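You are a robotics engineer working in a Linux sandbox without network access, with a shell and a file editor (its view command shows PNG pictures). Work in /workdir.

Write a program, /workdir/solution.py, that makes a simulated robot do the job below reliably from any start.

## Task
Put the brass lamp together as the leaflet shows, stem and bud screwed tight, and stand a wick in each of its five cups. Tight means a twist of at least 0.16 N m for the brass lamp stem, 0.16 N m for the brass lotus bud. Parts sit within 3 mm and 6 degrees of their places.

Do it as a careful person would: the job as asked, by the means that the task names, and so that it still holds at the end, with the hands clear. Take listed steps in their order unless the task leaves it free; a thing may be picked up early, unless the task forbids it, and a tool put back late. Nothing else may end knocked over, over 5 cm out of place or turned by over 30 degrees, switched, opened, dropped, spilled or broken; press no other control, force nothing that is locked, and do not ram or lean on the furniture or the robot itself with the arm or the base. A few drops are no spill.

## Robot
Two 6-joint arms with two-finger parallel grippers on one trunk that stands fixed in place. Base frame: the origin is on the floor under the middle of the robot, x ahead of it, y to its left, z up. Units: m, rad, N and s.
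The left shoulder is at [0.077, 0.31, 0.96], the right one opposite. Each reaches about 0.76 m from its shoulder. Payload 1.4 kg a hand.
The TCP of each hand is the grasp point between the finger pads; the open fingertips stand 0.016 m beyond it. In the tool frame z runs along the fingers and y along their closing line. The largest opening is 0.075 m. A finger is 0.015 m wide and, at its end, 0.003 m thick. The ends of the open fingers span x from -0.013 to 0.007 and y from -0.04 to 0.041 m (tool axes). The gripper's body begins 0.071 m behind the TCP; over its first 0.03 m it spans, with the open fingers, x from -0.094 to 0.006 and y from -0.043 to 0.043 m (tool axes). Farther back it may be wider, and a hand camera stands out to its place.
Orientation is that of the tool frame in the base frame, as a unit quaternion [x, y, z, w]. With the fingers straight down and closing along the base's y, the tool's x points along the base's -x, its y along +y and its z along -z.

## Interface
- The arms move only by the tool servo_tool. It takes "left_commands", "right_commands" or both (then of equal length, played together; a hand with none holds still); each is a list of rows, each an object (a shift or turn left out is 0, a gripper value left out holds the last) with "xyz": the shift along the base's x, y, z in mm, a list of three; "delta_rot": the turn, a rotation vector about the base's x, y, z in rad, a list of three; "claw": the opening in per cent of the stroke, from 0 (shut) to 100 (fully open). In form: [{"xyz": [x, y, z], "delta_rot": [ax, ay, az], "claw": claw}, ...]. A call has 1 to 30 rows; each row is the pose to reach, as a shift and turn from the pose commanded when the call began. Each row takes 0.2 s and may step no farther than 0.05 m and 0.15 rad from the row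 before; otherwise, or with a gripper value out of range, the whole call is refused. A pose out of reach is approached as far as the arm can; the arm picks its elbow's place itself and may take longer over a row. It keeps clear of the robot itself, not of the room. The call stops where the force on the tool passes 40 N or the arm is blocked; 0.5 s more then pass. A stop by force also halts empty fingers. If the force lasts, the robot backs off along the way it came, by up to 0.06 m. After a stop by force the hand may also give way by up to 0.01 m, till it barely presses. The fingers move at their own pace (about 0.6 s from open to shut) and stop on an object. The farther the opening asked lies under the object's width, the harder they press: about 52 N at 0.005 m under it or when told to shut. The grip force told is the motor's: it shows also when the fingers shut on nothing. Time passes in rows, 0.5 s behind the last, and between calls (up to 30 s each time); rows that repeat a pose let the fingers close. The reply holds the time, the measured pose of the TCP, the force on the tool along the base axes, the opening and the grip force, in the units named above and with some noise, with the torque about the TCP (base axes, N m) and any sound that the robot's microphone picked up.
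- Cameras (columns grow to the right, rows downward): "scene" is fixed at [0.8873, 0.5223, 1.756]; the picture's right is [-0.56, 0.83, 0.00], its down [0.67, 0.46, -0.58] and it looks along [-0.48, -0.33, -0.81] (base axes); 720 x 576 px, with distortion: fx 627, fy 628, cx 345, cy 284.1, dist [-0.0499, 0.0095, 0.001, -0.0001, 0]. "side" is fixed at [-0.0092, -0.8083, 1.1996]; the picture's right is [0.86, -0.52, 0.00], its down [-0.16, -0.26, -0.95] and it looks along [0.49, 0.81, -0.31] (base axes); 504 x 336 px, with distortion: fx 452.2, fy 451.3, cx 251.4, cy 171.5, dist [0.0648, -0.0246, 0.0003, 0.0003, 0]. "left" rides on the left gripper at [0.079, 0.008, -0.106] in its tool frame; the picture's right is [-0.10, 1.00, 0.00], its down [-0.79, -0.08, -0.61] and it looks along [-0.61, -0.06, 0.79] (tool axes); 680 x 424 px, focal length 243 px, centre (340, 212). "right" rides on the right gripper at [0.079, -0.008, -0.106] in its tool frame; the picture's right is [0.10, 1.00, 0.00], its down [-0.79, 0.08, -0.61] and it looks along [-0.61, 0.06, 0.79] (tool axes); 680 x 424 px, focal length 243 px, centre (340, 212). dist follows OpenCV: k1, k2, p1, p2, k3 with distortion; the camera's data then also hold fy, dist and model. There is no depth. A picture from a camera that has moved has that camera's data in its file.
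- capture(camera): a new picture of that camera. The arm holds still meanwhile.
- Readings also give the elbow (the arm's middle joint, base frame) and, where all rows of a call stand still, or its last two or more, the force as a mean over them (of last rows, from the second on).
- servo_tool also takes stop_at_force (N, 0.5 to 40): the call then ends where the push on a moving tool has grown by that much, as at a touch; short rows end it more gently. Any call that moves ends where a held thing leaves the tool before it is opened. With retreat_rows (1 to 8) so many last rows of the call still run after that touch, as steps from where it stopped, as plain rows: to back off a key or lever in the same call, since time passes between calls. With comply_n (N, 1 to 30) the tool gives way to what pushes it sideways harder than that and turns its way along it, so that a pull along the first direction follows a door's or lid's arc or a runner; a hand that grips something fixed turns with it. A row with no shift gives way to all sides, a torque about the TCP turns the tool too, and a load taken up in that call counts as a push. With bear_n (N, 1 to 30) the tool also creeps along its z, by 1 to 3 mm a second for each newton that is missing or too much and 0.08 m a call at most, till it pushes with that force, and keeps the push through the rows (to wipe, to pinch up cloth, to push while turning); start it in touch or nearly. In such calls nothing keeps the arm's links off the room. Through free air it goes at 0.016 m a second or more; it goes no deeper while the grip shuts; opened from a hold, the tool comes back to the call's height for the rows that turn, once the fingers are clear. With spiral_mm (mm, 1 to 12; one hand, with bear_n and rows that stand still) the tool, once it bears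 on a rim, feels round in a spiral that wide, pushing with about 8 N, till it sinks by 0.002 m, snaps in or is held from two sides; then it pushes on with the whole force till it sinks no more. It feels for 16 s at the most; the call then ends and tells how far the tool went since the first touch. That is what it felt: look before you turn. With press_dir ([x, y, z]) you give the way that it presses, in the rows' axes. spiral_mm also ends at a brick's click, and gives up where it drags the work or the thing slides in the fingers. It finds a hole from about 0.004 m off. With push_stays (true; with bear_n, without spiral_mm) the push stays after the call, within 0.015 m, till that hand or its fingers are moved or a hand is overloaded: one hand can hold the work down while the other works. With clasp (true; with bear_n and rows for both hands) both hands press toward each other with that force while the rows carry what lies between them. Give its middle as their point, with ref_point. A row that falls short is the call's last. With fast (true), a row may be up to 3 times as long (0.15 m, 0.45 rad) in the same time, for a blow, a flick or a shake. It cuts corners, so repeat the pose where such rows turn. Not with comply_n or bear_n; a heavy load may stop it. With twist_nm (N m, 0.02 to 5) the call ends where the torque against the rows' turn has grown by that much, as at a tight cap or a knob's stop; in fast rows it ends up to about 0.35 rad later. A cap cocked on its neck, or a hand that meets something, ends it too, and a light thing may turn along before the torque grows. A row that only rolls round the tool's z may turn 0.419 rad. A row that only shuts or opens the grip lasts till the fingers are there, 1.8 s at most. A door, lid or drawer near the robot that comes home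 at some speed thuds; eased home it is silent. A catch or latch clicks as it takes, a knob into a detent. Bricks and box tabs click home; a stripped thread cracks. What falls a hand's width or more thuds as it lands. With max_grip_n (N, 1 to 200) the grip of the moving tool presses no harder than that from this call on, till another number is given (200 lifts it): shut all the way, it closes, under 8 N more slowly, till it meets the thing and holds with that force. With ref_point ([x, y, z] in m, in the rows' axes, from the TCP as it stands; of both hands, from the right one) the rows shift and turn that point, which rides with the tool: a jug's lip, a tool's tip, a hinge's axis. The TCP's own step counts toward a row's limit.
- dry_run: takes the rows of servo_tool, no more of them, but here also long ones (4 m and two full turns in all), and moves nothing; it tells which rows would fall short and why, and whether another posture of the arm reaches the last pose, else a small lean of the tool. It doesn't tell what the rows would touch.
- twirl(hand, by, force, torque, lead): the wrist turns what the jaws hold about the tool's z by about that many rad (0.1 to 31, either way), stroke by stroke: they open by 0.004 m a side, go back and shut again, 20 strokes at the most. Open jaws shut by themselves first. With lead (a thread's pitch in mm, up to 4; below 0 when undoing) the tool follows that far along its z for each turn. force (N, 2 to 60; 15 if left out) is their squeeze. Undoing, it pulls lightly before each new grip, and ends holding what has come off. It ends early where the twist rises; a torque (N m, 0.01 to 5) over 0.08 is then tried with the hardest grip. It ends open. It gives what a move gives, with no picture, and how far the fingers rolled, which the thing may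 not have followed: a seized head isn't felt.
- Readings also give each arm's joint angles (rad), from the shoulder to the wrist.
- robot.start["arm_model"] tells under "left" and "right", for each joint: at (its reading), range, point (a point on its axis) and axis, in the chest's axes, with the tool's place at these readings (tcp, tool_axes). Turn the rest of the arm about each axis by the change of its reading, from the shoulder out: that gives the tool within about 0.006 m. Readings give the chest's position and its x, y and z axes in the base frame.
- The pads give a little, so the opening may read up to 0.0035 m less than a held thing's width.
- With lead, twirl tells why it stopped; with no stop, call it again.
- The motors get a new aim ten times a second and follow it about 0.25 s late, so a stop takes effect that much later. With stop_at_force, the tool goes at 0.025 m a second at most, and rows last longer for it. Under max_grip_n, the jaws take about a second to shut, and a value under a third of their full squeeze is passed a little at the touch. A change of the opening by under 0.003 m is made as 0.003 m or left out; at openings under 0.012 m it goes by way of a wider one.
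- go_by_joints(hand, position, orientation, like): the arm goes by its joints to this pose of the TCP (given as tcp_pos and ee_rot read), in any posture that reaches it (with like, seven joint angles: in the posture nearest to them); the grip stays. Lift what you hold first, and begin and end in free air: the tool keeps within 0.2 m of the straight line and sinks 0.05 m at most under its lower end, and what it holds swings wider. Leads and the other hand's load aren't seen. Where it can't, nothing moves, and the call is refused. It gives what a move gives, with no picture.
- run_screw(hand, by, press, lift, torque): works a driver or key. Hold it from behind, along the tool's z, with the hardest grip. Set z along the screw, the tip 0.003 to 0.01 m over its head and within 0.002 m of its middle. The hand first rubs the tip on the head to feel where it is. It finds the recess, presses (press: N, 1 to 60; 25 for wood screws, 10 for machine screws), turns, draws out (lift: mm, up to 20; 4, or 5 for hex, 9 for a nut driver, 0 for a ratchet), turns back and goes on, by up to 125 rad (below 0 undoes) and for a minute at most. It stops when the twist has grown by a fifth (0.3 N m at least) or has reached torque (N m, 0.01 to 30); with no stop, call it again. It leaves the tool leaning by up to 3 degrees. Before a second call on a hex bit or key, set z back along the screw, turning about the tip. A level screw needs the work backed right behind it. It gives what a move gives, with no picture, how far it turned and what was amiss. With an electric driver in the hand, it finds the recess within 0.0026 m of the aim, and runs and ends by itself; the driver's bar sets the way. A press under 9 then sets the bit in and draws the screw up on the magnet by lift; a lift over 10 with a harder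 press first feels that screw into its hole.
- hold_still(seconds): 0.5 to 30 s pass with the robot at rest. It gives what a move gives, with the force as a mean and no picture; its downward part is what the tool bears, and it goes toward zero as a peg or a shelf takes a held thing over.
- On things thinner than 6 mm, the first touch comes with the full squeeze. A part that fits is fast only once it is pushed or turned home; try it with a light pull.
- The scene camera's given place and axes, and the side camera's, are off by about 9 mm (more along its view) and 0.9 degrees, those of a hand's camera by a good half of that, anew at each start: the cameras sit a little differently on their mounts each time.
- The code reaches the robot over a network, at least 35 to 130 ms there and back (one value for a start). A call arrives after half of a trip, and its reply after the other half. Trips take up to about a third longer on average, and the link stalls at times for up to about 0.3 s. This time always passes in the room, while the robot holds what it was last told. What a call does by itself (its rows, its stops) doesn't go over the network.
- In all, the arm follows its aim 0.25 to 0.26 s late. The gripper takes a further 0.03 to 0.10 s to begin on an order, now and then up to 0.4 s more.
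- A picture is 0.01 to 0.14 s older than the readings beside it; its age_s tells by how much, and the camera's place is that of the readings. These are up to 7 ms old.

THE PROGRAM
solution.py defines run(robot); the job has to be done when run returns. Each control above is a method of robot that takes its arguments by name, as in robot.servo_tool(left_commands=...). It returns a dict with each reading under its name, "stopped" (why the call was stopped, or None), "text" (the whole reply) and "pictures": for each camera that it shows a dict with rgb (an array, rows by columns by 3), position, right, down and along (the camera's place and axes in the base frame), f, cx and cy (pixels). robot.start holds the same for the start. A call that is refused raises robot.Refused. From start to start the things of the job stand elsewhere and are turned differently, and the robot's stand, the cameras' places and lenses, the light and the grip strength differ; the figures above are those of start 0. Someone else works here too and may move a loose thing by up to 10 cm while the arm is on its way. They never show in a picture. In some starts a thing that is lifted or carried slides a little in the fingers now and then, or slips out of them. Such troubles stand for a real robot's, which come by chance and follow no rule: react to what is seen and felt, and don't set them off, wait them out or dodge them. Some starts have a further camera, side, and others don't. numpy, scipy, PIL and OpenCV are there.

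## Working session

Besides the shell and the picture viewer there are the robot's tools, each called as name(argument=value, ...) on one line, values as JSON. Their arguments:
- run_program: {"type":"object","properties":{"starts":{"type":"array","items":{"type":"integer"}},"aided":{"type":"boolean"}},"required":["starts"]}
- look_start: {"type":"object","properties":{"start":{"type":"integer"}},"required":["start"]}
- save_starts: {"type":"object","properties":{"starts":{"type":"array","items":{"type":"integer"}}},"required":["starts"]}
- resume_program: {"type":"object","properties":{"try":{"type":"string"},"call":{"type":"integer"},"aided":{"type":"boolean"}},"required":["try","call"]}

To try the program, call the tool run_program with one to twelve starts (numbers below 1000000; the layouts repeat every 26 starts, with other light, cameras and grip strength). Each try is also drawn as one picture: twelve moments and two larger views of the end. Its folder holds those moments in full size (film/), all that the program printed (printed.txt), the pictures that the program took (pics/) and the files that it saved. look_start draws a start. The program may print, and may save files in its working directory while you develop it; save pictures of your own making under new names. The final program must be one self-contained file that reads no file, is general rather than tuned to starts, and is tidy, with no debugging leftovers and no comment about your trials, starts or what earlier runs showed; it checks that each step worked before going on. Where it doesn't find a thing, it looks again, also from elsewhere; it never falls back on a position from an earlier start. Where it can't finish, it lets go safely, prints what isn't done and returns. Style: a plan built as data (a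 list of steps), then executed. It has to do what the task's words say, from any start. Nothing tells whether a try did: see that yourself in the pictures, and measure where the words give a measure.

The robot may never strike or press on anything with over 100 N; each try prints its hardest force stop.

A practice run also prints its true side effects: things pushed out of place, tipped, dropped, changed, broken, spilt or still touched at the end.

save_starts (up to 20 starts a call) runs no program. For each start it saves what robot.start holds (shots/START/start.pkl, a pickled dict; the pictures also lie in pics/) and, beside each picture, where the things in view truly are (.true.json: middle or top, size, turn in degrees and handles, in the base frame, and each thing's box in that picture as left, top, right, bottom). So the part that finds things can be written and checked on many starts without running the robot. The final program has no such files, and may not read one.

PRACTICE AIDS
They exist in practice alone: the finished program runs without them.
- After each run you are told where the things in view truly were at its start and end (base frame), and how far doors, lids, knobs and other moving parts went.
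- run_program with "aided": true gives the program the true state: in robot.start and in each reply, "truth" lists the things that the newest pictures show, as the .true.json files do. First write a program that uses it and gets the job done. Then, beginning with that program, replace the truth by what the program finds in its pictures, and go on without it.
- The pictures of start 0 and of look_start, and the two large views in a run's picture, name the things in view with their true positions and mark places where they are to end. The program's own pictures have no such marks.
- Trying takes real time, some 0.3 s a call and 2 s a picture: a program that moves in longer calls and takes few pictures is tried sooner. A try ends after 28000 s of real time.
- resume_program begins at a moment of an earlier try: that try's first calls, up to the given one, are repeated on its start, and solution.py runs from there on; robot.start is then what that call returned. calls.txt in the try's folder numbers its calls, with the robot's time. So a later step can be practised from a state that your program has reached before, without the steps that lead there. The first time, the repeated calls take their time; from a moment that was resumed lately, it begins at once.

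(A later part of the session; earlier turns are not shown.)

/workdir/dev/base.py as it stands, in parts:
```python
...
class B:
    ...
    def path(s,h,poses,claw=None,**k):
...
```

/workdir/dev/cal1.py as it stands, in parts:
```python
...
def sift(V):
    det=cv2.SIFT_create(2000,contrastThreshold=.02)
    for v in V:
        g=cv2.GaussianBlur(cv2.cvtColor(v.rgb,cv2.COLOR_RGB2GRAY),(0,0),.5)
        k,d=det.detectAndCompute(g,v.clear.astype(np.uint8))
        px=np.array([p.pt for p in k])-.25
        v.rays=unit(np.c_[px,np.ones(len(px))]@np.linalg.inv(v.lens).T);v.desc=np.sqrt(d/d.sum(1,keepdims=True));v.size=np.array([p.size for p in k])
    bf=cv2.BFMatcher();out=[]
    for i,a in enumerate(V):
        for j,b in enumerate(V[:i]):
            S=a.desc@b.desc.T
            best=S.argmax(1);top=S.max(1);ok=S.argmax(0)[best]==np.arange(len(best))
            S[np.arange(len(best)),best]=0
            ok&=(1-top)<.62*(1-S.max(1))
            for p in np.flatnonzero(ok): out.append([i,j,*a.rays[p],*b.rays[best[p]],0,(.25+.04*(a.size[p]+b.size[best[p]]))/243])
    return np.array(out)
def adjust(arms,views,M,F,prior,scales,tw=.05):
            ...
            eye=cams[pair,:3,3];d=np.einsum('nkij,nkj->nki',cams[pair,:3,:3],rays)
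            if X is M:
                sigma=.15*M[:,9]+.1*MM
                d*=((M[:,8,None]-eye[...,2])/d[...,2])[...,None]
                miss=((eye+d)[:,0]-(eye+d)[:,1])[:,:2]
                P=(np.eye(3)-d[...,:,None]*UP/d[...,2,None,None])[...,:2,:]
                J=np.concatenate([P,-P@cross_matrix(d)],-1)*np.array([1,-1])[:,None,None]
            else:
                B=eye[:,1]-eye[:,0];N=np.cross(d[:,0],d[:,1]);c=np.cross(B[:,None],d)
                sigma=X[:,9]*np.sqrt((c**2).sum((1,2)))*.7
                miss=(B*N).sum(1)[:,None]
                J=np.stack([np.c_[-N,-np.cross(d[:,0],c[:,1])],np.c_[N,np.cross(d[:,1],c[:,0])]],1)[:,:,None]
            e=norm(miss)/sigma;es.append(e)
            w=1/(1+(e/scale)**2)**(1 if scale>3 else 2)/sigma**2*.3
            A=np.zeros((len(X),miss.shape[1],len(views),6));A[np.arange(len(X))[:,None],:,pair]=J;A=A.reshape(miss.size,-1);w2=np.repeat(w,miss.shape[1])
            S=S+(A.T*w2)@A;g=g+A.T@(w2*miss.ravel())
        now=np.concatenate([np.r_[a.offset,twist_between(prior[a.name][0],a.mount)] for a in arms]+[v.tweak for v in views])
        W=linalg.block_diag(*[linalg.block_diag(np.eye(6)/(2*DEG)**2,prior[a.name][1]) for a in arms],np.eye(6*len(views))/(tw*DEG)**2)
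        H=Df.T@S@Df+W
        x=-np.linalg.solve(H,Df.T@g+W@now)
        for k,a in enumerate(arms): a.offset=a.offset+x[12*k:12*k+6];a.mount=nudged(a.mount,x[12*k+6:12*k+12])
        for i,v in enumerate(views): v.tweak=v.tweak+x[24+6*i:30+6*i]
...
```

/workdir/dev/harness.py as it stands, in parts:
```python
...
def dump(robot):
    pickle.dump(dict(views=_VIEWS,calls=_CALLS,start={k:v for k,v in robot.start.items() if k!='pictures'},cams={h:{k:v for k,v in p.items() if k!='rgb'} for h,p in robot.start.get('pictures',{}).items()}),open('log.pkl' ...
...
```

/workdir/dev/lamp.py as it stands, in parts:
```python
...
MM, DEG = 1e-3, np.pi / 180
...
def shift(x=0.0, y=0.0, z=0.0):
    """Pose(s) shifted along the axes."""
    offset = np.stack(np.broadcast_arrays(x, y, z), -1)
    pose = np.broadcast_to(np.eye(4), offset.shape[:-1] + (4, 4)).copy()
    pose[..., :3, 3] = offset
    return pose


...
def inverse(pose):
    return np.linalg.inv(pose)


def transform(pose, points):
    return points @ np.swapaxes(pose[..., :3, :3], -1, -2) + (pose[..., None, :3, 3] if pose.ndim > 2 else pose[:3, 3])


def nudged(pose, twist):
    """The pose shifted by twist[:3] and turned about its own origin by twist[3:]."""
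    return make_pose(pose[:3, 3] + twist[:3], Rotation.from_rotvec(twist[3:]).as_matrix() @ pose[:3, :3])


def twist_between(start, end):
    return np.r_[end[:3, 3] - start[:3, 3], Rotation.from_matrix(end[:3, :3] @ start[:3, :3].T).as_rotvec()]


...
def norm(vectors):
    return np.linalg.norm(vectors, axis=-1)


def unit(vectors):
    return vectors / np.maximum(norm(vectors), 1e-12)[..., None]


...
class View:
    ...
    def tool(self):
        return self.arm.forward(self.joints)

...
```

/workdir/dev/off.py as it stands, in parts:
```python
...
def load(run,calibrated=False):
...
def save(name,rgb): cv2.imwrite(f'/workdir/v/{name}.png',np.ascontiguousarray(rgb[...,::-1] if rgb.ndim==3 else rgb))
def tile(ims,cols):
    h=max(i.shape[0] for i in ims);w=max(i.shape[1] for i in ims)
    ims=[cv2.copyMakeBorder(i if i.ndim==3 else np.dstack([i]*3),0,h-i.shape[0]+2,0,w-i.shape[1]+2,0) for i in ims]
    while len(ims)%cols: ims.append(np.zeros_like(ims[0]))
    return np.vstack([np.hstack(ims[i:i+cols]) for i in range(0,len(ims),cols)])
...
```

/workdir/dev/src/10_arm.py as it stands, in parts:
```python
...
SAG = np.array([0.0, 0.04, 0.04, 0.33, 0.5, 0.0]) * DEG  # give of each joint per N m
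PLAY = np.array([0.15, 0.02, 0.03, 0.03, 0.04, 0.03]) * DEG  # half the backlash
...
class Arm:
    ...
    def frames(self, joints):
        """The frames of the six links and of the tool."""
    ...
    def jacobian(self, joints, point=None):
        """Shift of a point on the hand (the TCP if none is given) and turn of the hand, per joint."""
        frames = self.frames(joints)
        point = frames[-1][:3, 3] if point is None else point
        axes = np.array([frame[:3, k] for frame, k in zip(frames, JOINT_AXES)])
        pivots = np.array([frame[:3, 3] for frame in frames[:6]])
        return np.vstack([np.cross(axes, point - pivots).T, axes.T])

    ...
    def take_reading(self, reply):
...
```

```bash
cd /workdir/dev && python3 - <<'EOF'
s=open('cal1.py').read()
old=s[s.index("                B=eye[:,1]-eye[:,0]"):s.index("            e=norm(miss)/sigma")]
new='''                B=eye[:,1]-eye[:,0];Ln=norm(B)[:,None];B=B/Ln;N=np.cross(d[:,0],d[:,1]);c=np.cross(B[:,None],d)
                q=(c**2).sum((1,2))[:,None];sigma=X[:,9]*np.sqrt(q[:,0])*.7
                miss=(B*N).sum(1)[:,None];dots=(d@B[...,None])
                gB=N+miss/q*(dots*d).sum(1);gB=(gB-B*(gB*B).sum(1)[:,None])/Ln
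                J=np.stack([np.c_[-gB,-np.cross(d[:,0],c[:,1])-miss/q*dots[:,0]*c[:,0]],np.c_[gB,np.cross(d[:,1],c[:,0])-miss/q*dots[:,1]*c[:,1]]],1)[:,:,None]
'''
s=s.replace(old,new).replace("(1-top)<.62*","(1-top)<.5*").replace("**(1 if scale>3 else 2)","**2")
open('cal1.py','w').write(s)
EOF
python3 cal1.py 006_start4 006_start6 $(cd ../runs; ls -d 007*)
```

```text
006_start4 sift 1642 inl 1217 cross 347 med 0.69 t 2.4 | plane 1671 inl 1320 cross 390 mat 9 med 0.61| plane 1548 inl 1330 cross 418 mat 6 med 0.49|
   l [-0.78  0.55 -0.76  1.58  1.91  3.09] [  6.5   3.6 -10.4] [-0.6  -0.5   0.06] sd [0.39 0.33] [0.5 0.9 1.3]
   r [ 0.43 -0.29  0.07  1.03 -0.58  1.7 ] [ 1.2 -0.7 -4. ] [ 0.22 -0.51  0.08] sd [0.23 0.2 ] [0.3 0.9 0.7]
   tweak [0.05  0.051 0.033 0.026 0.063 0.022]
006_start6 sift 2126 inl 1554 cross 665 med 0.65 t 2.2 | plane 1553 inl 1352 cross 442 mat 14 med 0.64| plane 1524 inl 1356 cross 427 mat 5 med 0.58|
   l [ 1.24  0.12  0.72  3.57  0.34 -0.34] [ 4.4  1.2 -7.3] [-0.05 -0.6  -0.03] sd [0.37 0.32] [0.4 0.9 1.2]
   r [ 1.9   0.32 -0.74  1.86 -1.33 -1.88] [-1.1  2.1 -4.6] [-0.38 -0.39 -0.12] sd [0.24 0.2 ] [0.3 0.8 0.8]
   tweak [0.046 0.041 0.028 0.038 0.08  0.029]
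007_start0 sift 2144 inl 1514 cross 488 med 0.65 t 1.7 | plane 643 inl 412 cross 95 mat 1 med 1.19| plane 571 inl 421 cross 94 mat 1 med 0.89|
   l [-0.35 -0.34 -0.18 -0.87  0.45 -1.88] [-2.8  4.1  2.1] [ 0.04  0.04 -0.17] sd [0.43 0.43] [0.4 0.9 1.8]
   r [ 0.48 -0.51 -0.17 -0.6  -1.03 -1.34] [-2.9  2.1  1.9] [-0.26  0.16 -0.1 ] sd [0.28 0.28] [0.3 0.9 1.3]
   tweak [0.038 0.031 0.029 0.027 0.038 0.043]
007_start1 sift 1574 inl 1168 cross 285 med 0.66 t 2.4 | plane 1853 inl 1243 cross 473 mat 11 med 0.84| plane 1513 inl 1270 cross 475 mat 14 med 0.55|
   l [-0.63 -0.24 -0.25  0.07 -0.71  0.11] [ 1.  -1.6  0.1] [ 0.36 -0.26  0.04] sd [0.44 0.44] [0.5 0.9 1.9]
   r [-0.14 -0.19  0.5   1.1  -1.7   0.89] [-1.8  1.5  4.5] [-0.42 -0.39  0.01] sd [0.21 0.21] [0.3 0.8 0.9]
   tweak [0.067 0.046 0.037 0.036 0.071 0.061]
007_start12 sift 2382 inl 1702 cross 494 med 0.62 t 1.6 | plane 737 inl 287 cross 122 mat 0 med 2.79| plane 576 inl 306 cross 129 mat 0 med 1.84|
   l [-2.03  0.65  0.66 -5.46  0.55  1.44] [ 6.3 -4.4 -2.3] [ 0.29 -0.88  0.16] sd [0.39 0.41] [0.5 0.9 1.8]
   r [-1.93  0.5   0.43  0.63 -0.75  2.21] [-2.1  1.5 -1.7] [0.37 0.28 0.06] sd [0.22 0.21] [0.3 0.8 1. ]
   tweak [0.063 0.026 0.036 0.035 0.055 0.035]
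007_start14 sift 2211 inl 1698 cross 498 med 0.55 t 1.8 | plane 2074 inl 1656 cross 638 mat 4 med 0.68| plane 1972 inl 1738 cross 678 mat 6 med 0.56|
   l [ 0.09 -0.15  0.77  0.79  1.24 -2.03] [ 4.6 -2.9 -5.5] [ 0.62 -0.53 -0.01] sd [0.41 0.42] [0.4 0.9 1.8]
   r [ 0.85 -0.09 -0.22  0.74 -0.84  3.58] [ 2.5  0.4 -0.1] [-0.27 -0.03  0.13] sd [0.19 0.19] [0.3 0.9 0.9]
   tweak [0.053 0.048 0.051 0.045 0.088 0.049]
007_start17 sift 1918 inl 1405 cross 404 med 0.66 t 1.9 | plane 2428 inl 1463 cross 554 mat 5 med 1.02| plane 1907 inl 1536 cross 605 mat 4 med 0.57|
   l [ 0.47 -0.35  1.19 -0.16  1.29  0.67] [ 8.6 -2.  -9.4] [-0.24 -0.09  0.08] sd [0.36 0.37] [0.5 0.9 1.7]
   r [ 0.82 -0.28 -0.53 -0.58  0.88 -0.17] [ 2.7 -1.6 -3.7] [0.06 0.08 0.02] sd [0.19 0.19] [0.3 0.9 0.9]
   tweak [0.051 0.059 0.043 0.054 0.075 0.03 ]
007_start2 sift 1734 inl 1179 cross 289 med 0.74 t 2.1 | plane 1389 inl 1174 cross 357 mat 16 med 0.60| plane 1302 inl 1193 cross 370 mat 16 med 0.52|
   l [-0.17 -0.37  0.33  0.37  0.76  1.55] [ 1.8  1.8 -3.1] [ 0.57 -0.22  0.03] sd [0.46 0.46] [0.5 0.9 2. ]
   r [-0.36 -0.36  0.17  0.66  0.81  3.51] [  2.4  -3.4 -10.3] [ 0.05 -0.14  0.21] sd [0.18 0.18] [0.3 0.9 0.8]
   tweak [0.054 0.038 0.036 0.037 0.059 0.042]
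007_start25 sift 1742 inl 1203 cross 196 med 0.77 t 2.2 | plane 1674 inl 1160 cross 463 mat 14 med 0.72| plane 1470 inl 1268 cross 523 mat 11 med 0.44|
   l [ 1.13  0.29  2.2  -4.47  0.18 -0.11] [ -0.6   3.  -13.6] [-0.28 -0.87 -0.07] sd [0.41 0.43] [0.5 0.9 1.9]
   r [ 1.27 -0.39 -0.67 -3.59  0.99 -2.05] [ 10.3  -0.6 -13.7] [ 0.18  0.22 -0.08] sd [0.18 0.19] [0.3 0.9 0.9]
   tweak [0.052 0.058 0.045 0.058 0.039 0.06 ]
007_start3 sift 1708 inl 1287 cross 219 med 0.74 t 1.7 | plane 1595 inl 1166 cross 429 mat 35 med 0.88| plane 1440 inl 1195 cross 450 mat 28 med 0.65|
   l [ 1.89 -0.27  1.25  0.97  1.44 -0.71] [ 2.  -3.   3.4] [-0.05  0.14  0.04] sd [0.42 0.42] [0.4 0.9 1.8]
   r [ 3.01 -0.64  0.2  -4.07 -1.37 -0.59] [-5.  -1.9 -0.1] [-0.46 -0.5   0.02] sd [0.2 0.2] [0.3 0.8 0.9]
   tweak [0.056 0.04  0.037 0.04  0.056 0.045]
007_start5 sift 1710 inl 1276 cross 231 med 0.62 t 2.3 | plane 1608 inl 1275 cross 493 mat 11 med 0.70| plane 1523 inl 1356 cross 544 mat 14 med 0.51|
   l [ 1.48 -0.26  0.6   0.23  1.66  2.55] [-0.  -0.6  6.3] [-0.17 -0.28  0.11] sd [0.43 0.43] [0.5 0.9 1.9]
   r [ 2.03  0.03 -1.16 -2.86 -0.62  4.91] [ 2.8 -0.9 -0. ] [-0.16 -0.61  0.21] sd [0.21 0.22] [0.3 0.9 1. ]
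   tweak [0.056 0.044 0.042 0.044 0.078 0.048]
007_start7 sift 1922 inl 1425 cross 347 med 0.66 t 2.4 | plane 1445 inl 1184 cross 393 mat 17 med 0.72| plane 1416 inl 1248 cross 421 mat 13 med 0.59|
   l [ 0.76  0.02 -0.19 -0.19  0.89  3.47] [10.3 -1.8 -0.7] [-0.11 -0.28  0.19] sd [0.43 0.44] [0.5 1.  1.9]
   r [ 1.18 -0.18 -0.7  -2.32  0.08  1.3 ] [2.1 4.5 6.7] [ 0.34 -0.24 -0.05] sd [0.2 0.2] [0.3 0.9 0.9]
   tweak [0.069 0.043 0.04  0.044 0.072 0.051]
007_start8 sift 1977 inl 1509 cross 467 med 0.53 t 1.9 | plane 1724 inl 1287 cross 453 mat 5 med 0.79| plane 1529 inl 1337 cross 469 mat 6 med 0.65|
   l [-1.12  0.13  0.37  0.1   2.03 -2.8 ] [ 5.9 -0.9 -3.3] [ 0.53 -0.52 -0.08] sd [0.44 0.45] [0.4 0.9 2. ]
   r [-0.01 -0.05  0.32  1.29 -0.77  0.6 ] [ 4.3 -2.8 -3.4] [-0.19  0.21  0.08] sd [0.18 0.19] [0.3 0.9 0.9]
   tweak [0.054 0.047 0.037 0.033 0.087 0.045]
007_start9 sift 1894 inl 1438 cross 331 med 0.65 t 1.7 | plane 1475 inl 1220 cross 423 mat 9 med 0.53| plane 1415 inl 1250 cross 447 mat 9 med 0.48|
   l [-2.03 -0.14  0.71 -2.89 -1.68 -1.77] [-4.4 -4.5  3.5] [-0.02  0.25  0.02] sd [0.37 0.39] [0.4 0.8 1.7]
   r [-2.25 -0.05 -0.53  4.89 -0.88 -3.11] [-2.5 -3.8  4.9] [-0.6  -0.11 -0.04] sd [0.19 0.19] [0.3 0.8 0.9]
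   tweak [0.082 0.065 0.071 0.07  0.049 0.049]
```

```bash
cd /workdir/dev && cat > fing.py <<'EOF'
from off import *
from scipy.optimize import least_squares
import os
runs=['006_start4','006_start6']+sorted(os.path.basename(r) for r in glob.glob('/workdir/runs/007*'))
data=[]
for run in runs:
    L,arms,V=load(run);cal=pickle.load(open(f'cal_{run}.pkl','rb'))[0]
    for h in arms:
        vs=[v for v in V[:17] if v.arm.name==h]
        g=lambda a:(a.astype(np.float32).mean(-1))
        ims=[(np.mean([g(v.rgb) for v in vs],0),np.mean([v.width for v in vs]))]
        if h=='right': ims+=[(g(v.rgb),v.width) for v in V[17:20]]
        data.append(dict(run=run,h=h,side=arms[h].side,nom=arms[h].mount,ba=cal[h][1],ims=ims,K=V[0].lens))
pickle.dump(data,open('fing_data.pkl','wb'))
d=data[1];M=d['ba']
def ray(p): return M[:3,:3]@np.linalg.solve(d['K'],[150+(p[0]+.5)/3-.5,140+(p[1]-854+.5)/3-.5,1])
for s,inner,outer in((-1,[(390,965),(391,1005),(349,1317)],[(373,962),(308,1041),(85,1218),(35,1298)]),(1,[(765,998),(752,1040),(754,1430)],[(779,997),(845,1085),(1060,1290),(1100,1352)])):
    for p in inner: r=ray(p);print(s,'in',(M[:3,3]+r*(s*.0375-M[1,3])/r[1])*1000)
    n=np.array([1,0,5.5/73]);c=n@[.0075,0,.014]
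    for p in outer: r=ray(p);print(s,'out',(M[:3,3]+r*(c-n@M[:3,3])/(n@r))*1000)
L,arms,V=load('007_start5');print([v.width for v in V[16:]])
save('a',tile([v.rgb[120:,120:560] for v in V[17:]],2))
EOF
python3 fing.py
```

```text
-1 in [  3.154 -37.5    17.308]
-1 in [ -5.6   -37.5    15.993]
-1 in [-42.465 -37.5   -33.131]
-1 out [  7.787 -39.041  10.187]
-1 out [  9.97  -42.7   -18.786]
-1 out [ 12.916 -55.521 -57.89 ]
-1 out [ 13.722 -54.57  -68.585]
1 in [ 6.278 37.5   12.094]
1 in [-4.013 37.5   12.03 ]
1 in [-47.74   37.5   -47.499]
1 out [ 7.766 39.556 10.466]
1 out [  9.977  43.29  -18.877]
1 out [ 12.996  56.279 -58.95 ]
1 out [ 13.622  55.93  -67.257]
[0.0751, 0.0751, 0.0449, 0.0201, 0.0]
```

View /workdir/v/a.png

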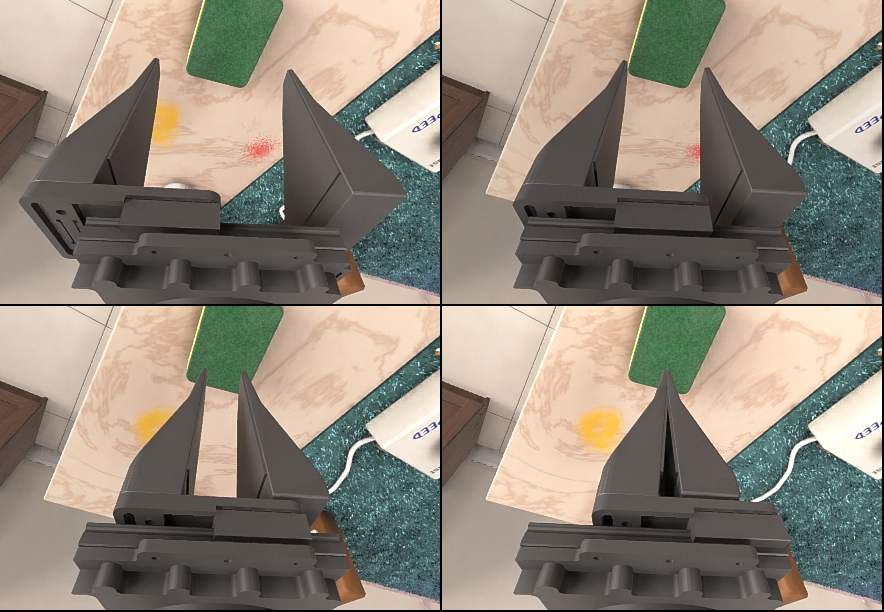

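```bash
cd /workdir/dev && cat > fing2.py <<'EOF'
from off import *
from scipy.optimize import least_squares
from scipy import sparse
data=pickle.load(open('fing_data.pkl','rb'))
# params: inner x0,x1,dy ; upper x0,d0,x1,d1 ; lower x0,d0,x1,d1 ; plate x,z
g0=np.array([-9.,-37,0, 8,2.3,9.8,5.2, 10.2,6.6,12.7,17.5, 13.2,-62])
def segs(g,w,side):
    out=[]
    for s in(-1,1):
        f=lambda x,d,z:[x,s*(w*500+d),z]
        out+=[(f(g[0],g[2],6),f(g[1],g[2],-26),[-1,0,1]),(f(g[3],g[4],6),f(g[5],g[6],-15),[0,s,0]),(f(g[7],g[8],-23),f(g[9],g[10],-54),[0,s,0])]
    out+=[([g[11],side*(w*500-8),g[12]],[g[11],side*(w*500-32),g[12]],[0,0,1])]
    t=np.linspace(0,1,12)[:,None]
    P=np.concatenate([np.array(a)*(1-t)+np.array(b)*t for a,b,_ in out])*MM
    T=np.repeat([unit(np.array(b)-a) for a,b,_ in out],12,0);O=np.repeat([o for _,_,o in out],12,0)
    return P,T,O
def proj(d,M,P):
    l=transform(inverse(M),P)@d['K'].T;return l[:,:2]/l[:,2:]
def measure(d,M,g,R):
    obs=[]
    for im,w in d['ims']:
        P,T,O=segs(g,w,d['side']);p=proj(d,M,P);t=unit(proj(d,M,P+T*MM)-p);n=np.c_[t[:,1],-t[:,0]];n*=np.sign(((proj(d,M,P+O*MM)-p)*n).sum(1))[:,None]
        s=np.arange(-R,R+.01,.25);q=p[:,None]+s[:,None]*n[:,None]
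        pr=ndimage.map_coordinates(cv2.GaussianBlur(im,(0,0),.7),[q[...,1],q[...,0]],order=3,mode='nearest')
        gr=pr[:,4:]-pr[:,:-4];k=gr.argmax(1).clip(1,gr.shape[1]-2);i=np.arange(len(k))
        a,b,c=gr[i,k-1],gr[i,k],gr[i,k+1];off=s[k+2]+.25*np.clip(.5*(a-c)/np.minimum(a-2*b+c,-1e-6),-1,1)
        ok=(b>7)
        if w<.06: ok[-12:]=False
        if w<.03: ok[:12]=ok[36:48]=False
        obs.append((p+off[:,None]*n,n,ok,w))
    return obs
def res(d,M,g,obs): return np.concatenate([((proj(d,M,segs(g,w,d['side'])[0])-q)*n).sum(1)*ok for q,n,ok,w in obs])
g=g0.copy();Ms=[d['ba'].copy() for d in data]
sb=np.r_[1.,1.5,2.,[.2*DEG/MM]*2,.4*DEG/MM]*MM
for it,(R,sc) in enumerate(((10,3),(6,1.5),(4,1),(3,.5),(3,.4),(3,.4))):
    OB=[measure(d,M,g,R) for d,M in zip(data,Ms)]
    for rep in range(3):
        n=13+6*len(data);H=np.zeros((n,n));b=np.zeros(n);allr=[]
        for k,(d,M,o) in enumerate(zip(data,Ms,OB)):
            r=res(d,M,g,o);J=np.c_[np.array([res(d,M,g+.01*e,o)-r for e in np.eye(13)]).T/.01,np.array([res(d,nudged(M,1e-5*e),g,o)-r for e in np.eye(6)]).T/1e-5]
            w=1/(1+(r/sc)**2)/.4**2;ix=np.r_[0:13,13+6*k:19+6*k];H[np.ix_(ix,ix)]+=(J.T*w)@J;b[ix]+=J.T@(w*r);allr.append(r[r!=0])
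            for ref,s in((d['ba'],sb*2),(d['nom'],np.r_[[4*MM]*3,[.4*DEG]*3])):
                H[ix[13:],ix[13:]]+=1/s**2;b[ix[13:]]+=twist_between(ref,M)/s**2
        H[range(13),range(13)]+=1/5**2;b[:13]+=(g-g0)/25
        x=-np.linalg.solve(H,b);g=g+x[:13];Ms=[nudged(M,x[13+6*k:19+6*k]) for k,M in enumerate(Ms)]
    print(it,np.median(abs(np.concatenate(allr))).round(3),g.round(2))
print('sd',np.sqrt(np.diag(np.linalg.inv(H)))[:25].round(4))
u=np.r_[[MM]*3,[DEG]*3]
A=np.array([twist_between(d['nom'],M)/u for d,M in zip(data,Ms)]);B=np.array([twist_between(d['ba'],M)/u for d,M in zip(data,Ms)])
for k in(0,1): print('vs nominal',A[k::2].mean(0),A[k::2].std(0),'\nvs ba',B[k::2].mean(0),B[k::2].std(0))
print([round(float(np.median(abs(r))),2) for r in allr])
pickle.dump((g,Ms),open('fing_fit.pkl','wb'))
ims=[]
for k in(0,1,6,7):
    d=data[k];im=cv2.resize(d['ims'][0][0][150:340,140:540],None,fx=2,fy=2,interpolation=cv2.INTER_CUBIC).clip(0,255).astype(np.uint8);im=np.dstack([im]*3)
    for p in proj(d,Ms[k],segs(g,.075,d['side'])[0]): cv2.circle(im,tuple(np.int32(((p-[140,150]+.5)*2-.5)*16)),16,(255,0,0),-1,cv2.LINE_AA,4)
    ims.append(im)
save('a',tile(ims,2))
EOF
python3 fing2.py
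```

```text
0 0.287 [-16.16 -36.68   0.69   7.04   4.09   7.1    7.91   7.23  11.62   8.09  23.75  33.25 -75.38]
1 0.257 [-16.21 -36.76   0.77   7.     3.98   6.69   8.3    6.45  12.51   7.33  24.37  44.49 -83.03]
2 0.226 [-16.46 -36.95   0.8    7.05   3.95   6.71   8.35   6.45  12.56   7.33  24.45  43.14 -82.11]
3 0.17 [-16.62 -37.04   0.87   6.88   4.05   6.75   8.21   6.6   12.22   7.36  24.33  42.67 -82.23]
4 0.129 [-16.69 -37.14   0.89   6.78   4.16   6.73   8.18   6.68  12.1    7.28  24.44  42.07 -81.94]
5 0.121 [-16.72 -37.17   0.9    6.75   4.17   6.74   8.16   6.72  12.03   7.25  24.44  42.26 -82.18]
sd [0.514 0.512 0.041 0.359 0.123 0.354 0.122 0.352 0.229 0.347 0.229 0.445 0.561 0.    0.001 0.001 0.002 0.002 0.004 0.    0.001 0.001 0.002 0.002 0.004]
vs nominal [ 2.211 -0.625 -0.305  0.061 -0.087  0.079] [4.206 2.834 5.134 0.306 0.299 0.157] 
vs ba [-0.891 -0.057  2.578 -0.005  0.241  0.054] [1.187 0.518 3.168 0.14  0.189 0.114]
vs nominal [ 0.93  -0.368 -1.759 -0.105 -0.144 -0.096] [3.709 2.786 5.901 0.392 0.312 0.197] 
vs ba [ 0.016 -0.122 -0.079  0.004 -0.004 -0.127] [0.467 0.731 1.67  0.153 0.252 0.197]
[0.13, 0.1, 0.11, 0.09, 0.1, 0.11, 0.12, 0.11, 0.11, 0.1, 0.08, 0.14, 0.07, 0.12, 0.13, 0.1, 0.11, 0.11, 0.28, 0.15, 0.1, 0.15, 0.11, 0.1, 0.13, 0.1, 0.1, 0.4]
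```

View /workdir/v/a.png

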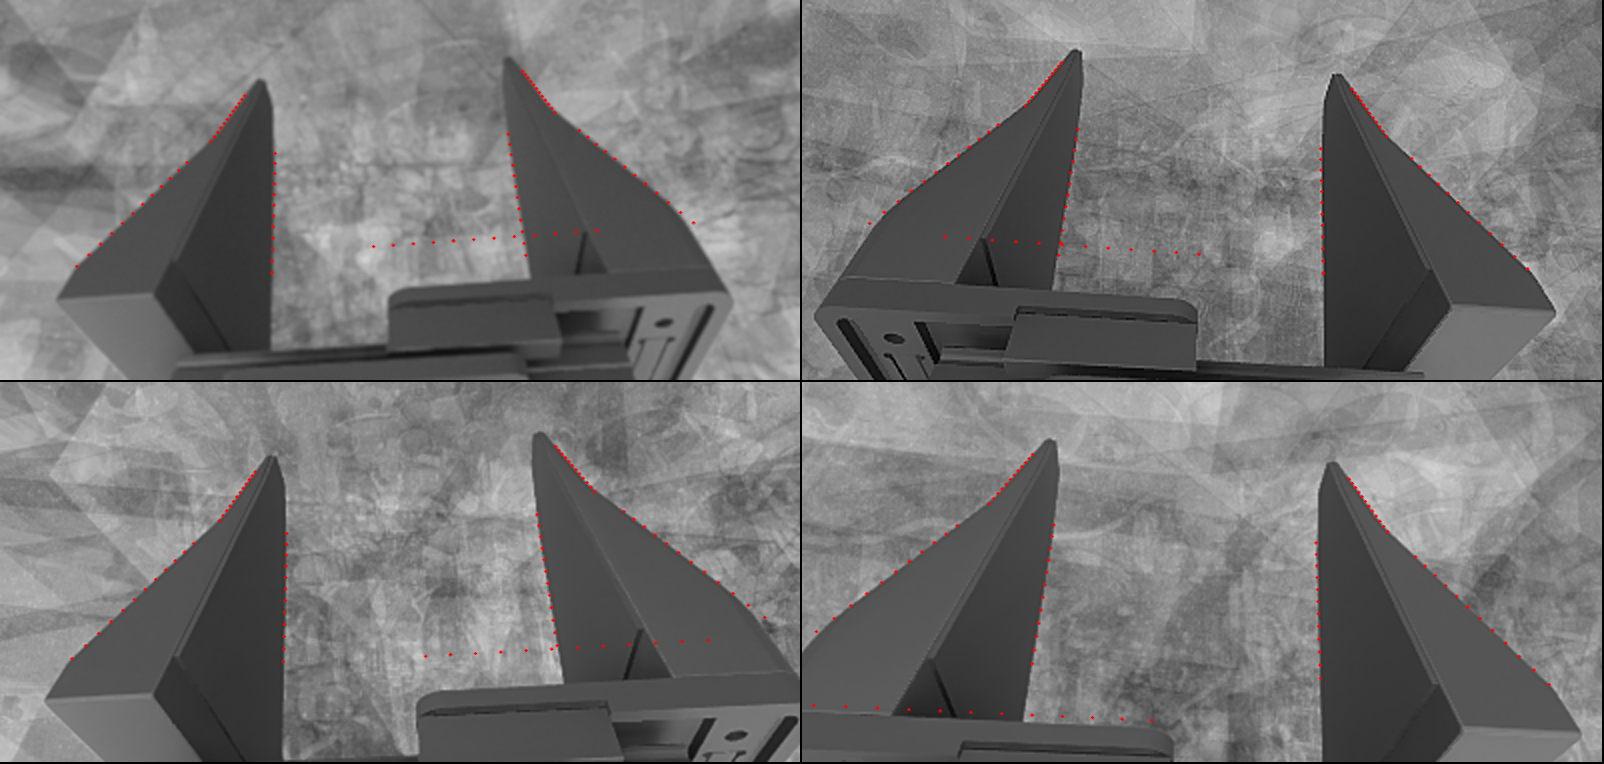

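```bash
cd /workdir/dev && python3 - <<'EOF'
s=open('fing2.py').read()
s=s.replace("g0=np.array([-9.,-37,0, 8,2.3,9.8,5.2, 10.2,6.6,12.7,17.5, 13.2,-62])","g0=np.array([-16.7,-37,.9, 6.8,4.1,6.8,8.1, 6.8,12,7,21.6, 7,-57.5])").replace("g[10],-54","g[10],-47").replace("w*500-8)","w*500-24)").replace("w*500-32)","w*500-36)")
s=s.replace("for k in(0,1,6,7)","for k in(0,1,18,27)")
open('fing2.py','w').write(s)
EOF
python3 fing2.py
```

```text
0 0.311 [-17.11 -37.64   0.82   6.44   4.54   6.34   8.73   6.41  12.77   6.99  22.34  22.13 -66.82]
1 0.264 [-17.43 -37.67   0.84   6.81   4.19   6.64   8.72   6.7   12.58   6.93  22.44  20.4  -65.36]
2 0.195 [-17.43 -37.67   0.93   6.77   4.14   6.77   8.44   6.82  12.18   7.07  21.99  15.81 -63.09]
3 0.131 [-17.17 -37.46   0.96   6.7    4.2    6.85   8.15   6.93  11.84   7.07  21.77   9.93 -59.75]
4 0.105 [-17.02 -37.4    0.95   6.67   4.24   6.8    8.11   6.95  11.77   7.06  21.74   8.81 -59.  ]
5 0.098 [-16.97 -37.38   0.94   6.67   4.24   6.8    8.1    6.96  11.76   7.08  21.72   8.84 -58.96]
sd [0.513 0.511 0.041 0.359 0.119 0.353 0.117 0.351 0.236 0.346 0.235 0.854 0.751 0.    0.001 0.001 0.002 0.003 0.004 0.    0.001 0.001 0.002 0.002 0.004]
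vs nominal [ 2.315 -0.661 -0.302  0.027 -0.146  0.082] [3.95  2.859 5.534 0.304 0.373 0.164] 
vs ba [-0.788 -0.093  2.581 -0.038  0.182  0.056] [0.644 0.512 2.509 0.147 0.152 0.123]
vs nominal [ 0.888 -0.188 -1.949 -0.016 -0.088 -0.067] [3.717 2.62  5.744 0.291 0.254 0.172] 
vs ba [-0.026  0.058 -0.269  0.093  0.052 -0.098] [0.457 0.584 1.895 0.056 0.163 0.178]
[0.13, 0.08, 0.1, 0.11, 0.1, 0.1, 0.13, 0.1, 0.11, 0.08, 0.07, 0.12, 0.09, 0.09, 0.12, 0.08, 0.35, 0.09, 0.1, 0.13, 0.09, 0.1, 0.12, 0.09, 0.1, 0.08, 0.08, 0.08]
```

View /workdir/v/a.png

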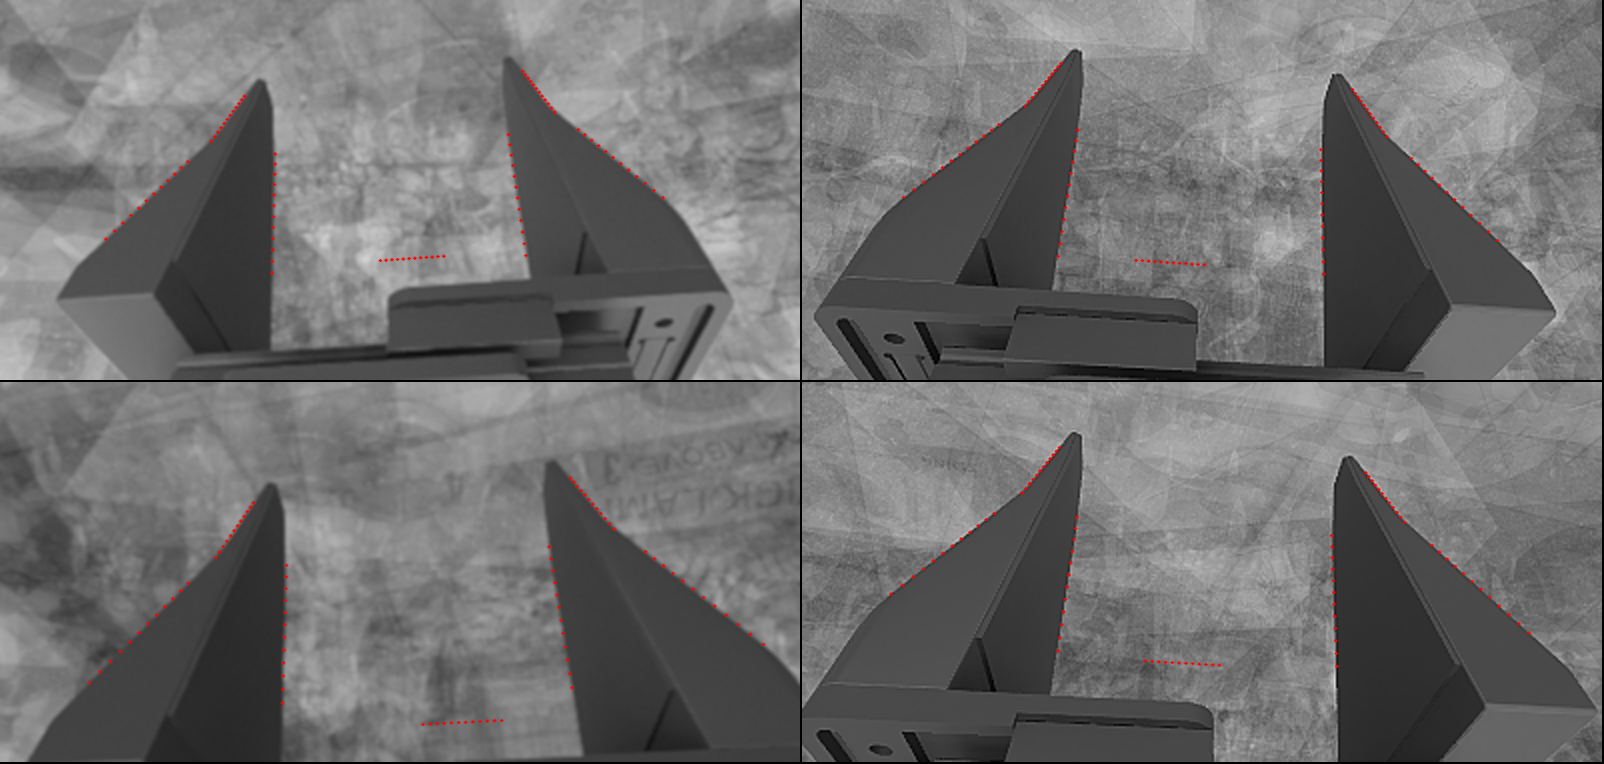

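```bash
cd /workdir/dev && python3 - <<'EOF'
from off import *
data=pickle.load(open('fing_data.pkl','rb'));g,Ms=pickle.load(open('fing_fit.pkl','rb'))
M=Ms[1];r=M[:3,:3]@np.linalg.solve(data[1]['K'],[315,298.5,1]);p=(M[:3,3]+r*(-.004-M[0,3])/r[0])*1000;print(p)
s=open('fing2.py').read()
s=s.replace(", 7,-57.5])",", %.1f,%.1f])"%(p[0],p[2])).replace("((10,3),(6,1.5),(4,1)","((14,3),(10,3),(6,1.5),(4,1)")
open('fing2.py','w').write(s)
EOF
python3 fing2.py | tail -9
```

```text
[ -4.    -10.134 -58.055]
4 0.108 [-16.94 -37.34   0.93   6.66   4.22   6.76   8.14   6.9   11.81   7.04  21.75   6.6  -64.17]
5 0.103 [-16.99 -37.37   0.94   6.64   4.25   6.75   8.12   6.91  11.79   7.03  21.75   6.73 -64.25]
6 0.102 [-16.99 -37.37   0.94   6.63   4.25   6.75   8.12   6.91  11.79   7.03  21.75   6.74 -64.26]
sd [0.513 0.511 0.04  0.359 0.119 0.353 0.117 0.35  0.235 0.345 0.234 0.544 0.587 0.    0.001 0.001 0.002 0.003 0.004 0.    0.001 0.001 0.002 0.002 0.004]
vs nominal [ 2.259 -0.65  -0.248  0.029 -0.137  0.087] [4.039 2.83  5.487 0.306 0.341 0.168] 
vs ba [-0.843 -0.082  2.635 -0.037  0.191  0.061] [0.768 0.493 2.811 0.136 0.132 0.128]
vs nominal [ 0.864 -0.2   -1.902 -0.018 -0.097 -0.072] [3.705 2.619 5.764 0.292 0.251 0.173] 
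vs ba [-0.05   0.046 -0.222  0.091  0.043 -0.103] [0.448 0.589 1.863 0.056 0.159 0.179]
[0.13, 0.09, 0.1, 0.1, 0.11, 0.1, 0.1, 0.1, 0.11, 0.08, 0.07, 0.13, 0.09, 0.09, 0.11, 0.08, 0.27, 0.09, 0.14, 0.13, 0.09, 0.11, 0.11, 0.09, 0.11, 0.09, 0.09, 0.09]
```

```bash
cd /workdir/dev && cat > glob_fit.py <<'EOF'
from off import *
import os
data=pickle.load(open('fing_data.pkl','rb'));g,Ms=pickle.load(open('fing_fit.pkl','rb'))
runs=[d['run'] for d in data[::2]]
P=[]
for r,run in enumerate(runs):
    L,arms,V=load(run);V=V[:17];cal,tw,M,F,(S,gv)=pickle.load(open(f'cal_{run}.pkl','rb'))
    for h,a in arms.items(): a.offset,a.mount=cal[h]
    rows=[]
    for v,t in zip(V,tw):
        v.tweak=t;a=v.arm
        rep=[c[2] for c in L['calls'][:v.call] if c[0]=='servo_tool'][-1];a.take_reading(rep);mot=a.motors.copy()
        sag=a.sag(mot);play=v.reading-mot-sag
        old=lamp.SAG;lamp.SAG=np.ones(6);tau=a.sag(mot);lamp.SAG=old
        c=v.camera;J=a.jacobian(v.joints,c[:3,3]);fr=a.frames(v.joints)
        G=np.zeros((6,8))
        for k,(f,ax) in enumerate(((0,0),(0,2),(1,2),(2,0),(2,2),(3,2),(5,0),(5,2))): G[:3,k]=fr[f][:3,ax]
        rows.append(dict(k=int(a.name=='right'),J=J,R=linalg.block_diag(*[v.tool[:3,:3]]*2),tau=tau,play=play/PLAY,G=G,tw=t,q=mot))
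    P.append(dict(rows=rows,S=S,g=gv,off=[cal[h][0] for h in arms],dm=[twist_between(Ms[2*r+k],cal[h][1]) for k,h in enumerate(arms)]))
def fit(glob_sig,loc_sig,tw=.04,verbose=True):
    # global: sag6 play6 geom8 ; local per hand: off6 mount6 sag6 play6 gain6
    Hs=np.diag(1/glob_sig**2);bs=np.zeros(20);cost=0;keep=[]
    for p in P:
        n=20+60+6*17;D=np.zeros((17,6,n));d0=np.zeros((17,6))
        for i,r in enumerate(p['rows']):
            o=20+30*r['k'];J=r['J']
            D[i,:,:6]=D[i,:,o+12:o+18]=J*r['tau'];D[i,:,6:12]=D[i,:,o+18:o+24]=J*r['play'];D[i,:,12:20]=r['G'];D[i,:,o:o+6]=D[i,:,80+6*i:86+6*i]=J;D[i,:,o+6:o+12]=r['R']
            D[i,:,o+24:o+30]=J*(r['q']-[0,.3,.1,-.5,0,0])
            d0[i]=-J@(r['tw']+p['off'][r['k']])-r['R']@p['dm'][r['k']]
        D=D.reshape(-1,n);d0=d0.ravel();W=np.r_[np.zeros(20),1/loc_sig**2,1/loc_sig**2,np.ones(102)/(tw*DEG)**2]
        H=D.T@p['S']@D+np.diag(W);b=D.T@(p['S']@d0+p['g']);c=d0@p['S']@d0+2*p['g']@d0
        Hi=np.linalg.inv(H[20:,20:]);Hs+=H[:20,:20]-H[:20,20:]@Hi@H[20:,:20];bs+=b[:20]-H[:20,20:]@Hi@b[20:]
        cost+=c-b[20:]@Hi@b[20:]+np.linalg.slogdet(H[20:,20:])[1]-np.log(W[20:]).sum();keep.append((Hi,H,b))
    x=-np.linalg.solve(Hs,bs);cost+=bs@x+np.linalg.slogdet(Hs)[1]+2*np.log(glob_sig).sum()
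    X=np.array([-Hi@(b[20:]+H[20:,:20]@x) for Hi,H,b in keep])
    print('cost %.0f'%cost,'tw',(X[:,60:].reshape(-1,6).std(0)/DEG).round(3))
    if verbose: print('  sag',(SAG+x[:6])/DEG,'play',(PLAY+x[6:12])/DEG,'geom',x[12:]/MM,'\n  mount',X[:,:60].reshape(-1,30)[:,6:9].mean(0)/MM,X[:,:60].reshape(-1,30)[:,6:9].std(0)/MM,'off',X[:,:60].reshape(-1,30)[:,:6].mean(0)/DEG)
    return x,X
e=1e-7
gs=lambda a,b,c:np.r_[np.array([e,1,1,1,1,1])*a*DEG,[b*DEG]*6,[c*MM]*8]
ls=lambda a=e,b=e,c=e:np.r_[[2*DEG]*6,np.array([.7,.5,1.])*MM,np.array([.2,.3,.3])*DEG,np.array([e,.1,.1,1,1,1])*a*DEG,[b*DEG]*6,[c]*6]
fit(gs(e,e,e),ls());fit(gs(.3,e,e),ls());fit(gs(.3,.1,e),ls());fit(gs(.3,.1,2),ls())
for a in(.1,.2): fit(gs(.3,.1,e),ls(a=a),verbose=False)
for b in(.03,.06): fit(gs(.3,.1,e),ls(b=b),verbose=False)
for c in(.002,.005): fit(gs(.3,.1,e),ls(c=c),verbose=False)
for t in(.02,.03,.05,.06): fit(gs(.3,.1,e),ls(.1,.03),tw=t,verbose=False)
EOF
python3 glob_fit.py
```

```text
cost 6323 tw [0.055 0.043 0.04  0.04  0.058 0.041]
  sag [0.   0.04 0.04 0.33 0.5  0.  ] play [0.15 0.02 0.03 0.03 0.04 0.03] geom [-0.  0. -0.  0.  0. -0.  0. -0.] 
  mount [ 0.529 -0.009 -0.52 ] [0.789 0.185 1.173] off [ 0.269 -0.099  0.015 -0.114  0.098  0.454]
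cost 6169 tw [0.054 0.041 0.034 0.038 0.053 0.04 ]
  sag [ 0.     0.047 -0.114  0.304  1.021  0.06 ] play [0.15 0.02 0.03 0.03 0.04 0.03] geom [ 0. -0. -0.  0.  0. -0.  0. -0.] 
  mount [ 0.567 -0.003 -0.272] [0.776 0.182 1.204] off [ 0.249 -0.165  0.768  0.005  0.115  0.453]
cost 6137 tw [0.054 0.04  0.033 0.037 0.053 0.04 ]
  sag [ 0.     0.045 -0.129  0.32   0.959  0.058] play [ 0.149 -0.007  0.001  0.006  0.028  0.043] geom [ 0.  0. -0.  0.  0. -0.  0. -0.] 
  mount [ 0.589 -0.014 -0.273] [0.751 0.182 1.198] off [ 0.246 -0.142  0.844 -0.009  0.12   0.447]
cost 6032 tw [0.052 0.039 0.033 0.034 0.052 0.04 ]
  sag [ 0.     0.053 -0.079  0.333  0.758  0.047] play [ 0.139 -0.004  0.007  0.01   0.028  0.041] geom [-0.521  0.537 -0.251  1.273 -0.808 -2.794  0.718 -2.753] 
  mount [ 0.003 -0.012 -0.025] [0.732 0.19  1.182] off [ 0.244 -0.286  0.418  0.247  0.117  0.461]
cost 6049 tw [0.053 0.038 0.027 0.032 0.052 0.04 ]
cost 6028 tw [0.053 0.037 0.026 0.031 0.051 0.04 ]
cost 6009 tw [0.049 0.037 0.029 0.034 0.05  0.037]
cost 6027 tw [0.048 0.036 0.029 0.032 0.05  0.036]
cost 5932 tw [0.048 0.036 0.027 0.031 0.051 0.034]
cost 5952 tw [0.048 0.035 0.025 0.029 0.049 0.035]
cost 7797 tw [0.036 0.02  0.017 0.017 0.029 0.022]
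cost 6549 tw [0.043 0.028 0.021 0.023 0.039 0.03 ]
cost 5613 tw [0.053 0.04  0.028 0.035 0.06  0.042]
cost 5422 tw [0.056 0.045 0.031 0.039 0.071 0.047]
```

```bash
cd /workdir/dev && python3 - <<'EOF'
s=open('glob_fit.py').read()
s=s.replace("rows.append(dict(","E=np.concatenate([np.vstack([np.cross(f[:3,:3].T,c[:3,3]-f[:3,3]).T,f[:3,:3]]) for f in [shift(*a.base)]+fr[:5]],1);Tt=np.concatenate([np.vstack([f[:3,:3],np.zeros((3,3))]) for f in [shift(*a.base)]+fr[:5]],1)\n        rows.append(dict(E=E,Tt=Tt,")
s=s[:s.index('def fit(')]
s+='''
def fit(name,extra,tw=.06):
    Hs=0;bs=0;cost=0;keep=[]
    for p in P:
        m=extra(p['rows'][0]).shape[1];k=12+m;n=6+2*k+102;D=np.zeros((17,6,n));d0=np.zeros((17,6))
        for i,r in enumerate(p['rows']):
            o=6+k*r['k'];J=r['J']
            D[i,:,:6]=J*r['tau']*.3*DEG;D[i,:,o:o+k]=np.c_[J*2*DEG,r['R']*np.r_[np.array([.7,.5,1.])*MM,np.array([.2,.3,.3])*DEG],extra(r)];D[i,:,6+2*k+6*i:12+2*k+6*i]=J*tw*DEG
            d0[i]=-J@(r['tw']+p['off'][r['k']])-r['R']@p['dm'][r['k']]
        D=D.reshape(-1,n);d0=d0.ravel();W=np.r_[np.zeros(6),np.ones(n-6)];S=p['S']*.4;g=p['g']*.4
        H=D.T@S@D+np.diag(W);b=D.T@(S@d0+g);c=d0@S@d0+2*g@d0
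        Hi=np.linalg.inv(H[6:,6:]);Hs=Hs+H[:6,:6]-H[:6,6:]@Hi@H[6:,:6];bs=bs+b[:6]-H[:6,6:]@Hi@b[6:]
        cost+=c-b[6:]@Hi@b[6:]+np.linalg.slogdet(H[6:,6:])[1];keep.append((Hi,H,b))
    x=-np.linalg.solve(Hs+np.eye(6),bs);cost+=bs@x
    X=np.array([-Hi@(b[6:]+H[6:,:6]@x) for Hi,H,b in keep])
    print(name,'cost %.0f'%cost,'tw',(X[:,2*k:].reshape(-1,6).std(0)*tw).round(3),'sag',(SAG/DEG+x*.3).round(2))
    return X[:,:2*k].reshape(-1,k)[:,12:]
for tw in(.04,.06,.08): fit('none',lambda r:np.zeros((6,1)),tw)
for tw in(.05,):
  fit('gain',lambda r:r['J']*r['q']*.003,tw)
  for k in(1,2,4): fit('sin%d'%k,lambda r:np.c_[r['J']*np.sin(k*r['q']),r['J']*np.cos(k*r['q'])]*.15*DEG/k**.5,tw)
  X=fit('twist',lambda r:r['E']*.15*DEG,tw);print(X.std(0).round(1))
  X=fit('len',lambda r:r['Tt']*.7*MM,tw);print(X.std(0).round(1))
  fit('play',lambda r:r['J']*r['play']*.04*DEG,tw)
  fit('sag',lambda r:r['J']*r['tau']*np.array([0,.1,.1,1,1,1])*.15*DEG,tw)
'''
open('glob2.py','w').write(s)
EOF
python3 glob2.py
```

```text
none cost 4997 tw [0.047 0.033 0.03  0.03  0.039 0.03 ] sag [ 0.    0.05 -0.08  0.25  1.15  0.04]
none cost 4632 tw [0.055 0.041 0.034 0.038 0.053 0.039] sag [ 0.    0.05 -0.08  0.28  1.    0.03]
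none cost 4572 tw [0.059 0.048 0.037 0.044 0.067 0.047] sag [ 0.    0.05 -0.07  0.29  0.86  0.02]
gain cost 4706 tw [0.046 0.034 0.026 0.028 0.043 0.03 ] sag [ 0.    0.04 -0.1   0.3   1.08  0.01]
sin1 cost 4683 tw [0.044 0.033 0.026 0.028 0.043 0.028] sag [ 0.    0.04 -0.1   0.3   1.06  0.02]
sin2 cost 4684 tw [0.042 0.031 0.024 0.027 0.041 0.027] sag [ 0.    0.04 -0.09  0.31  1.05  0.03]
sin4 cost 4699 tw [0.04  0.028 0.023 0.027 0.039 0.03 ] sag [ 0.    0.04 -0.09  0.32  1.02  0.03]
twist cost 4368 tw [0.045 0.028 0.026 0.027 0.032 0.028] sag [ 0.    0.04 -0.02  0.28  1.34  0.07]
[0.7 1.2 0.  0.7 0.1 0.  0.4 0.  0.7 0.4 0.  0.5 0.1 0.1 0.5 0.  0.4 0.1]
len cost 4656 tw [0.048 0.033 0.025 0.025 0.043 0.034] sag [ 0.    0.05 -0.07  0.27  1.1   0.03]
[0.  0.6 0.6 0.5 0.2 0.6 0.  0.2 0.6 0.4 0.2 0.1 0.4 0.2 0.2 0.4 0.6 0.4]
play cost 4722 tw [0.047 0.033 0.027 0.03  0.043 0.032] sag [ 0.    0.05 -0.09  0.28  1.04  0.05]
sag cost 4719 tw [0.051 0.035 0.027 0.029 0.045 0.035] sag [ 0.    0.05 -0.1   0.28  1.08  0.03]
```

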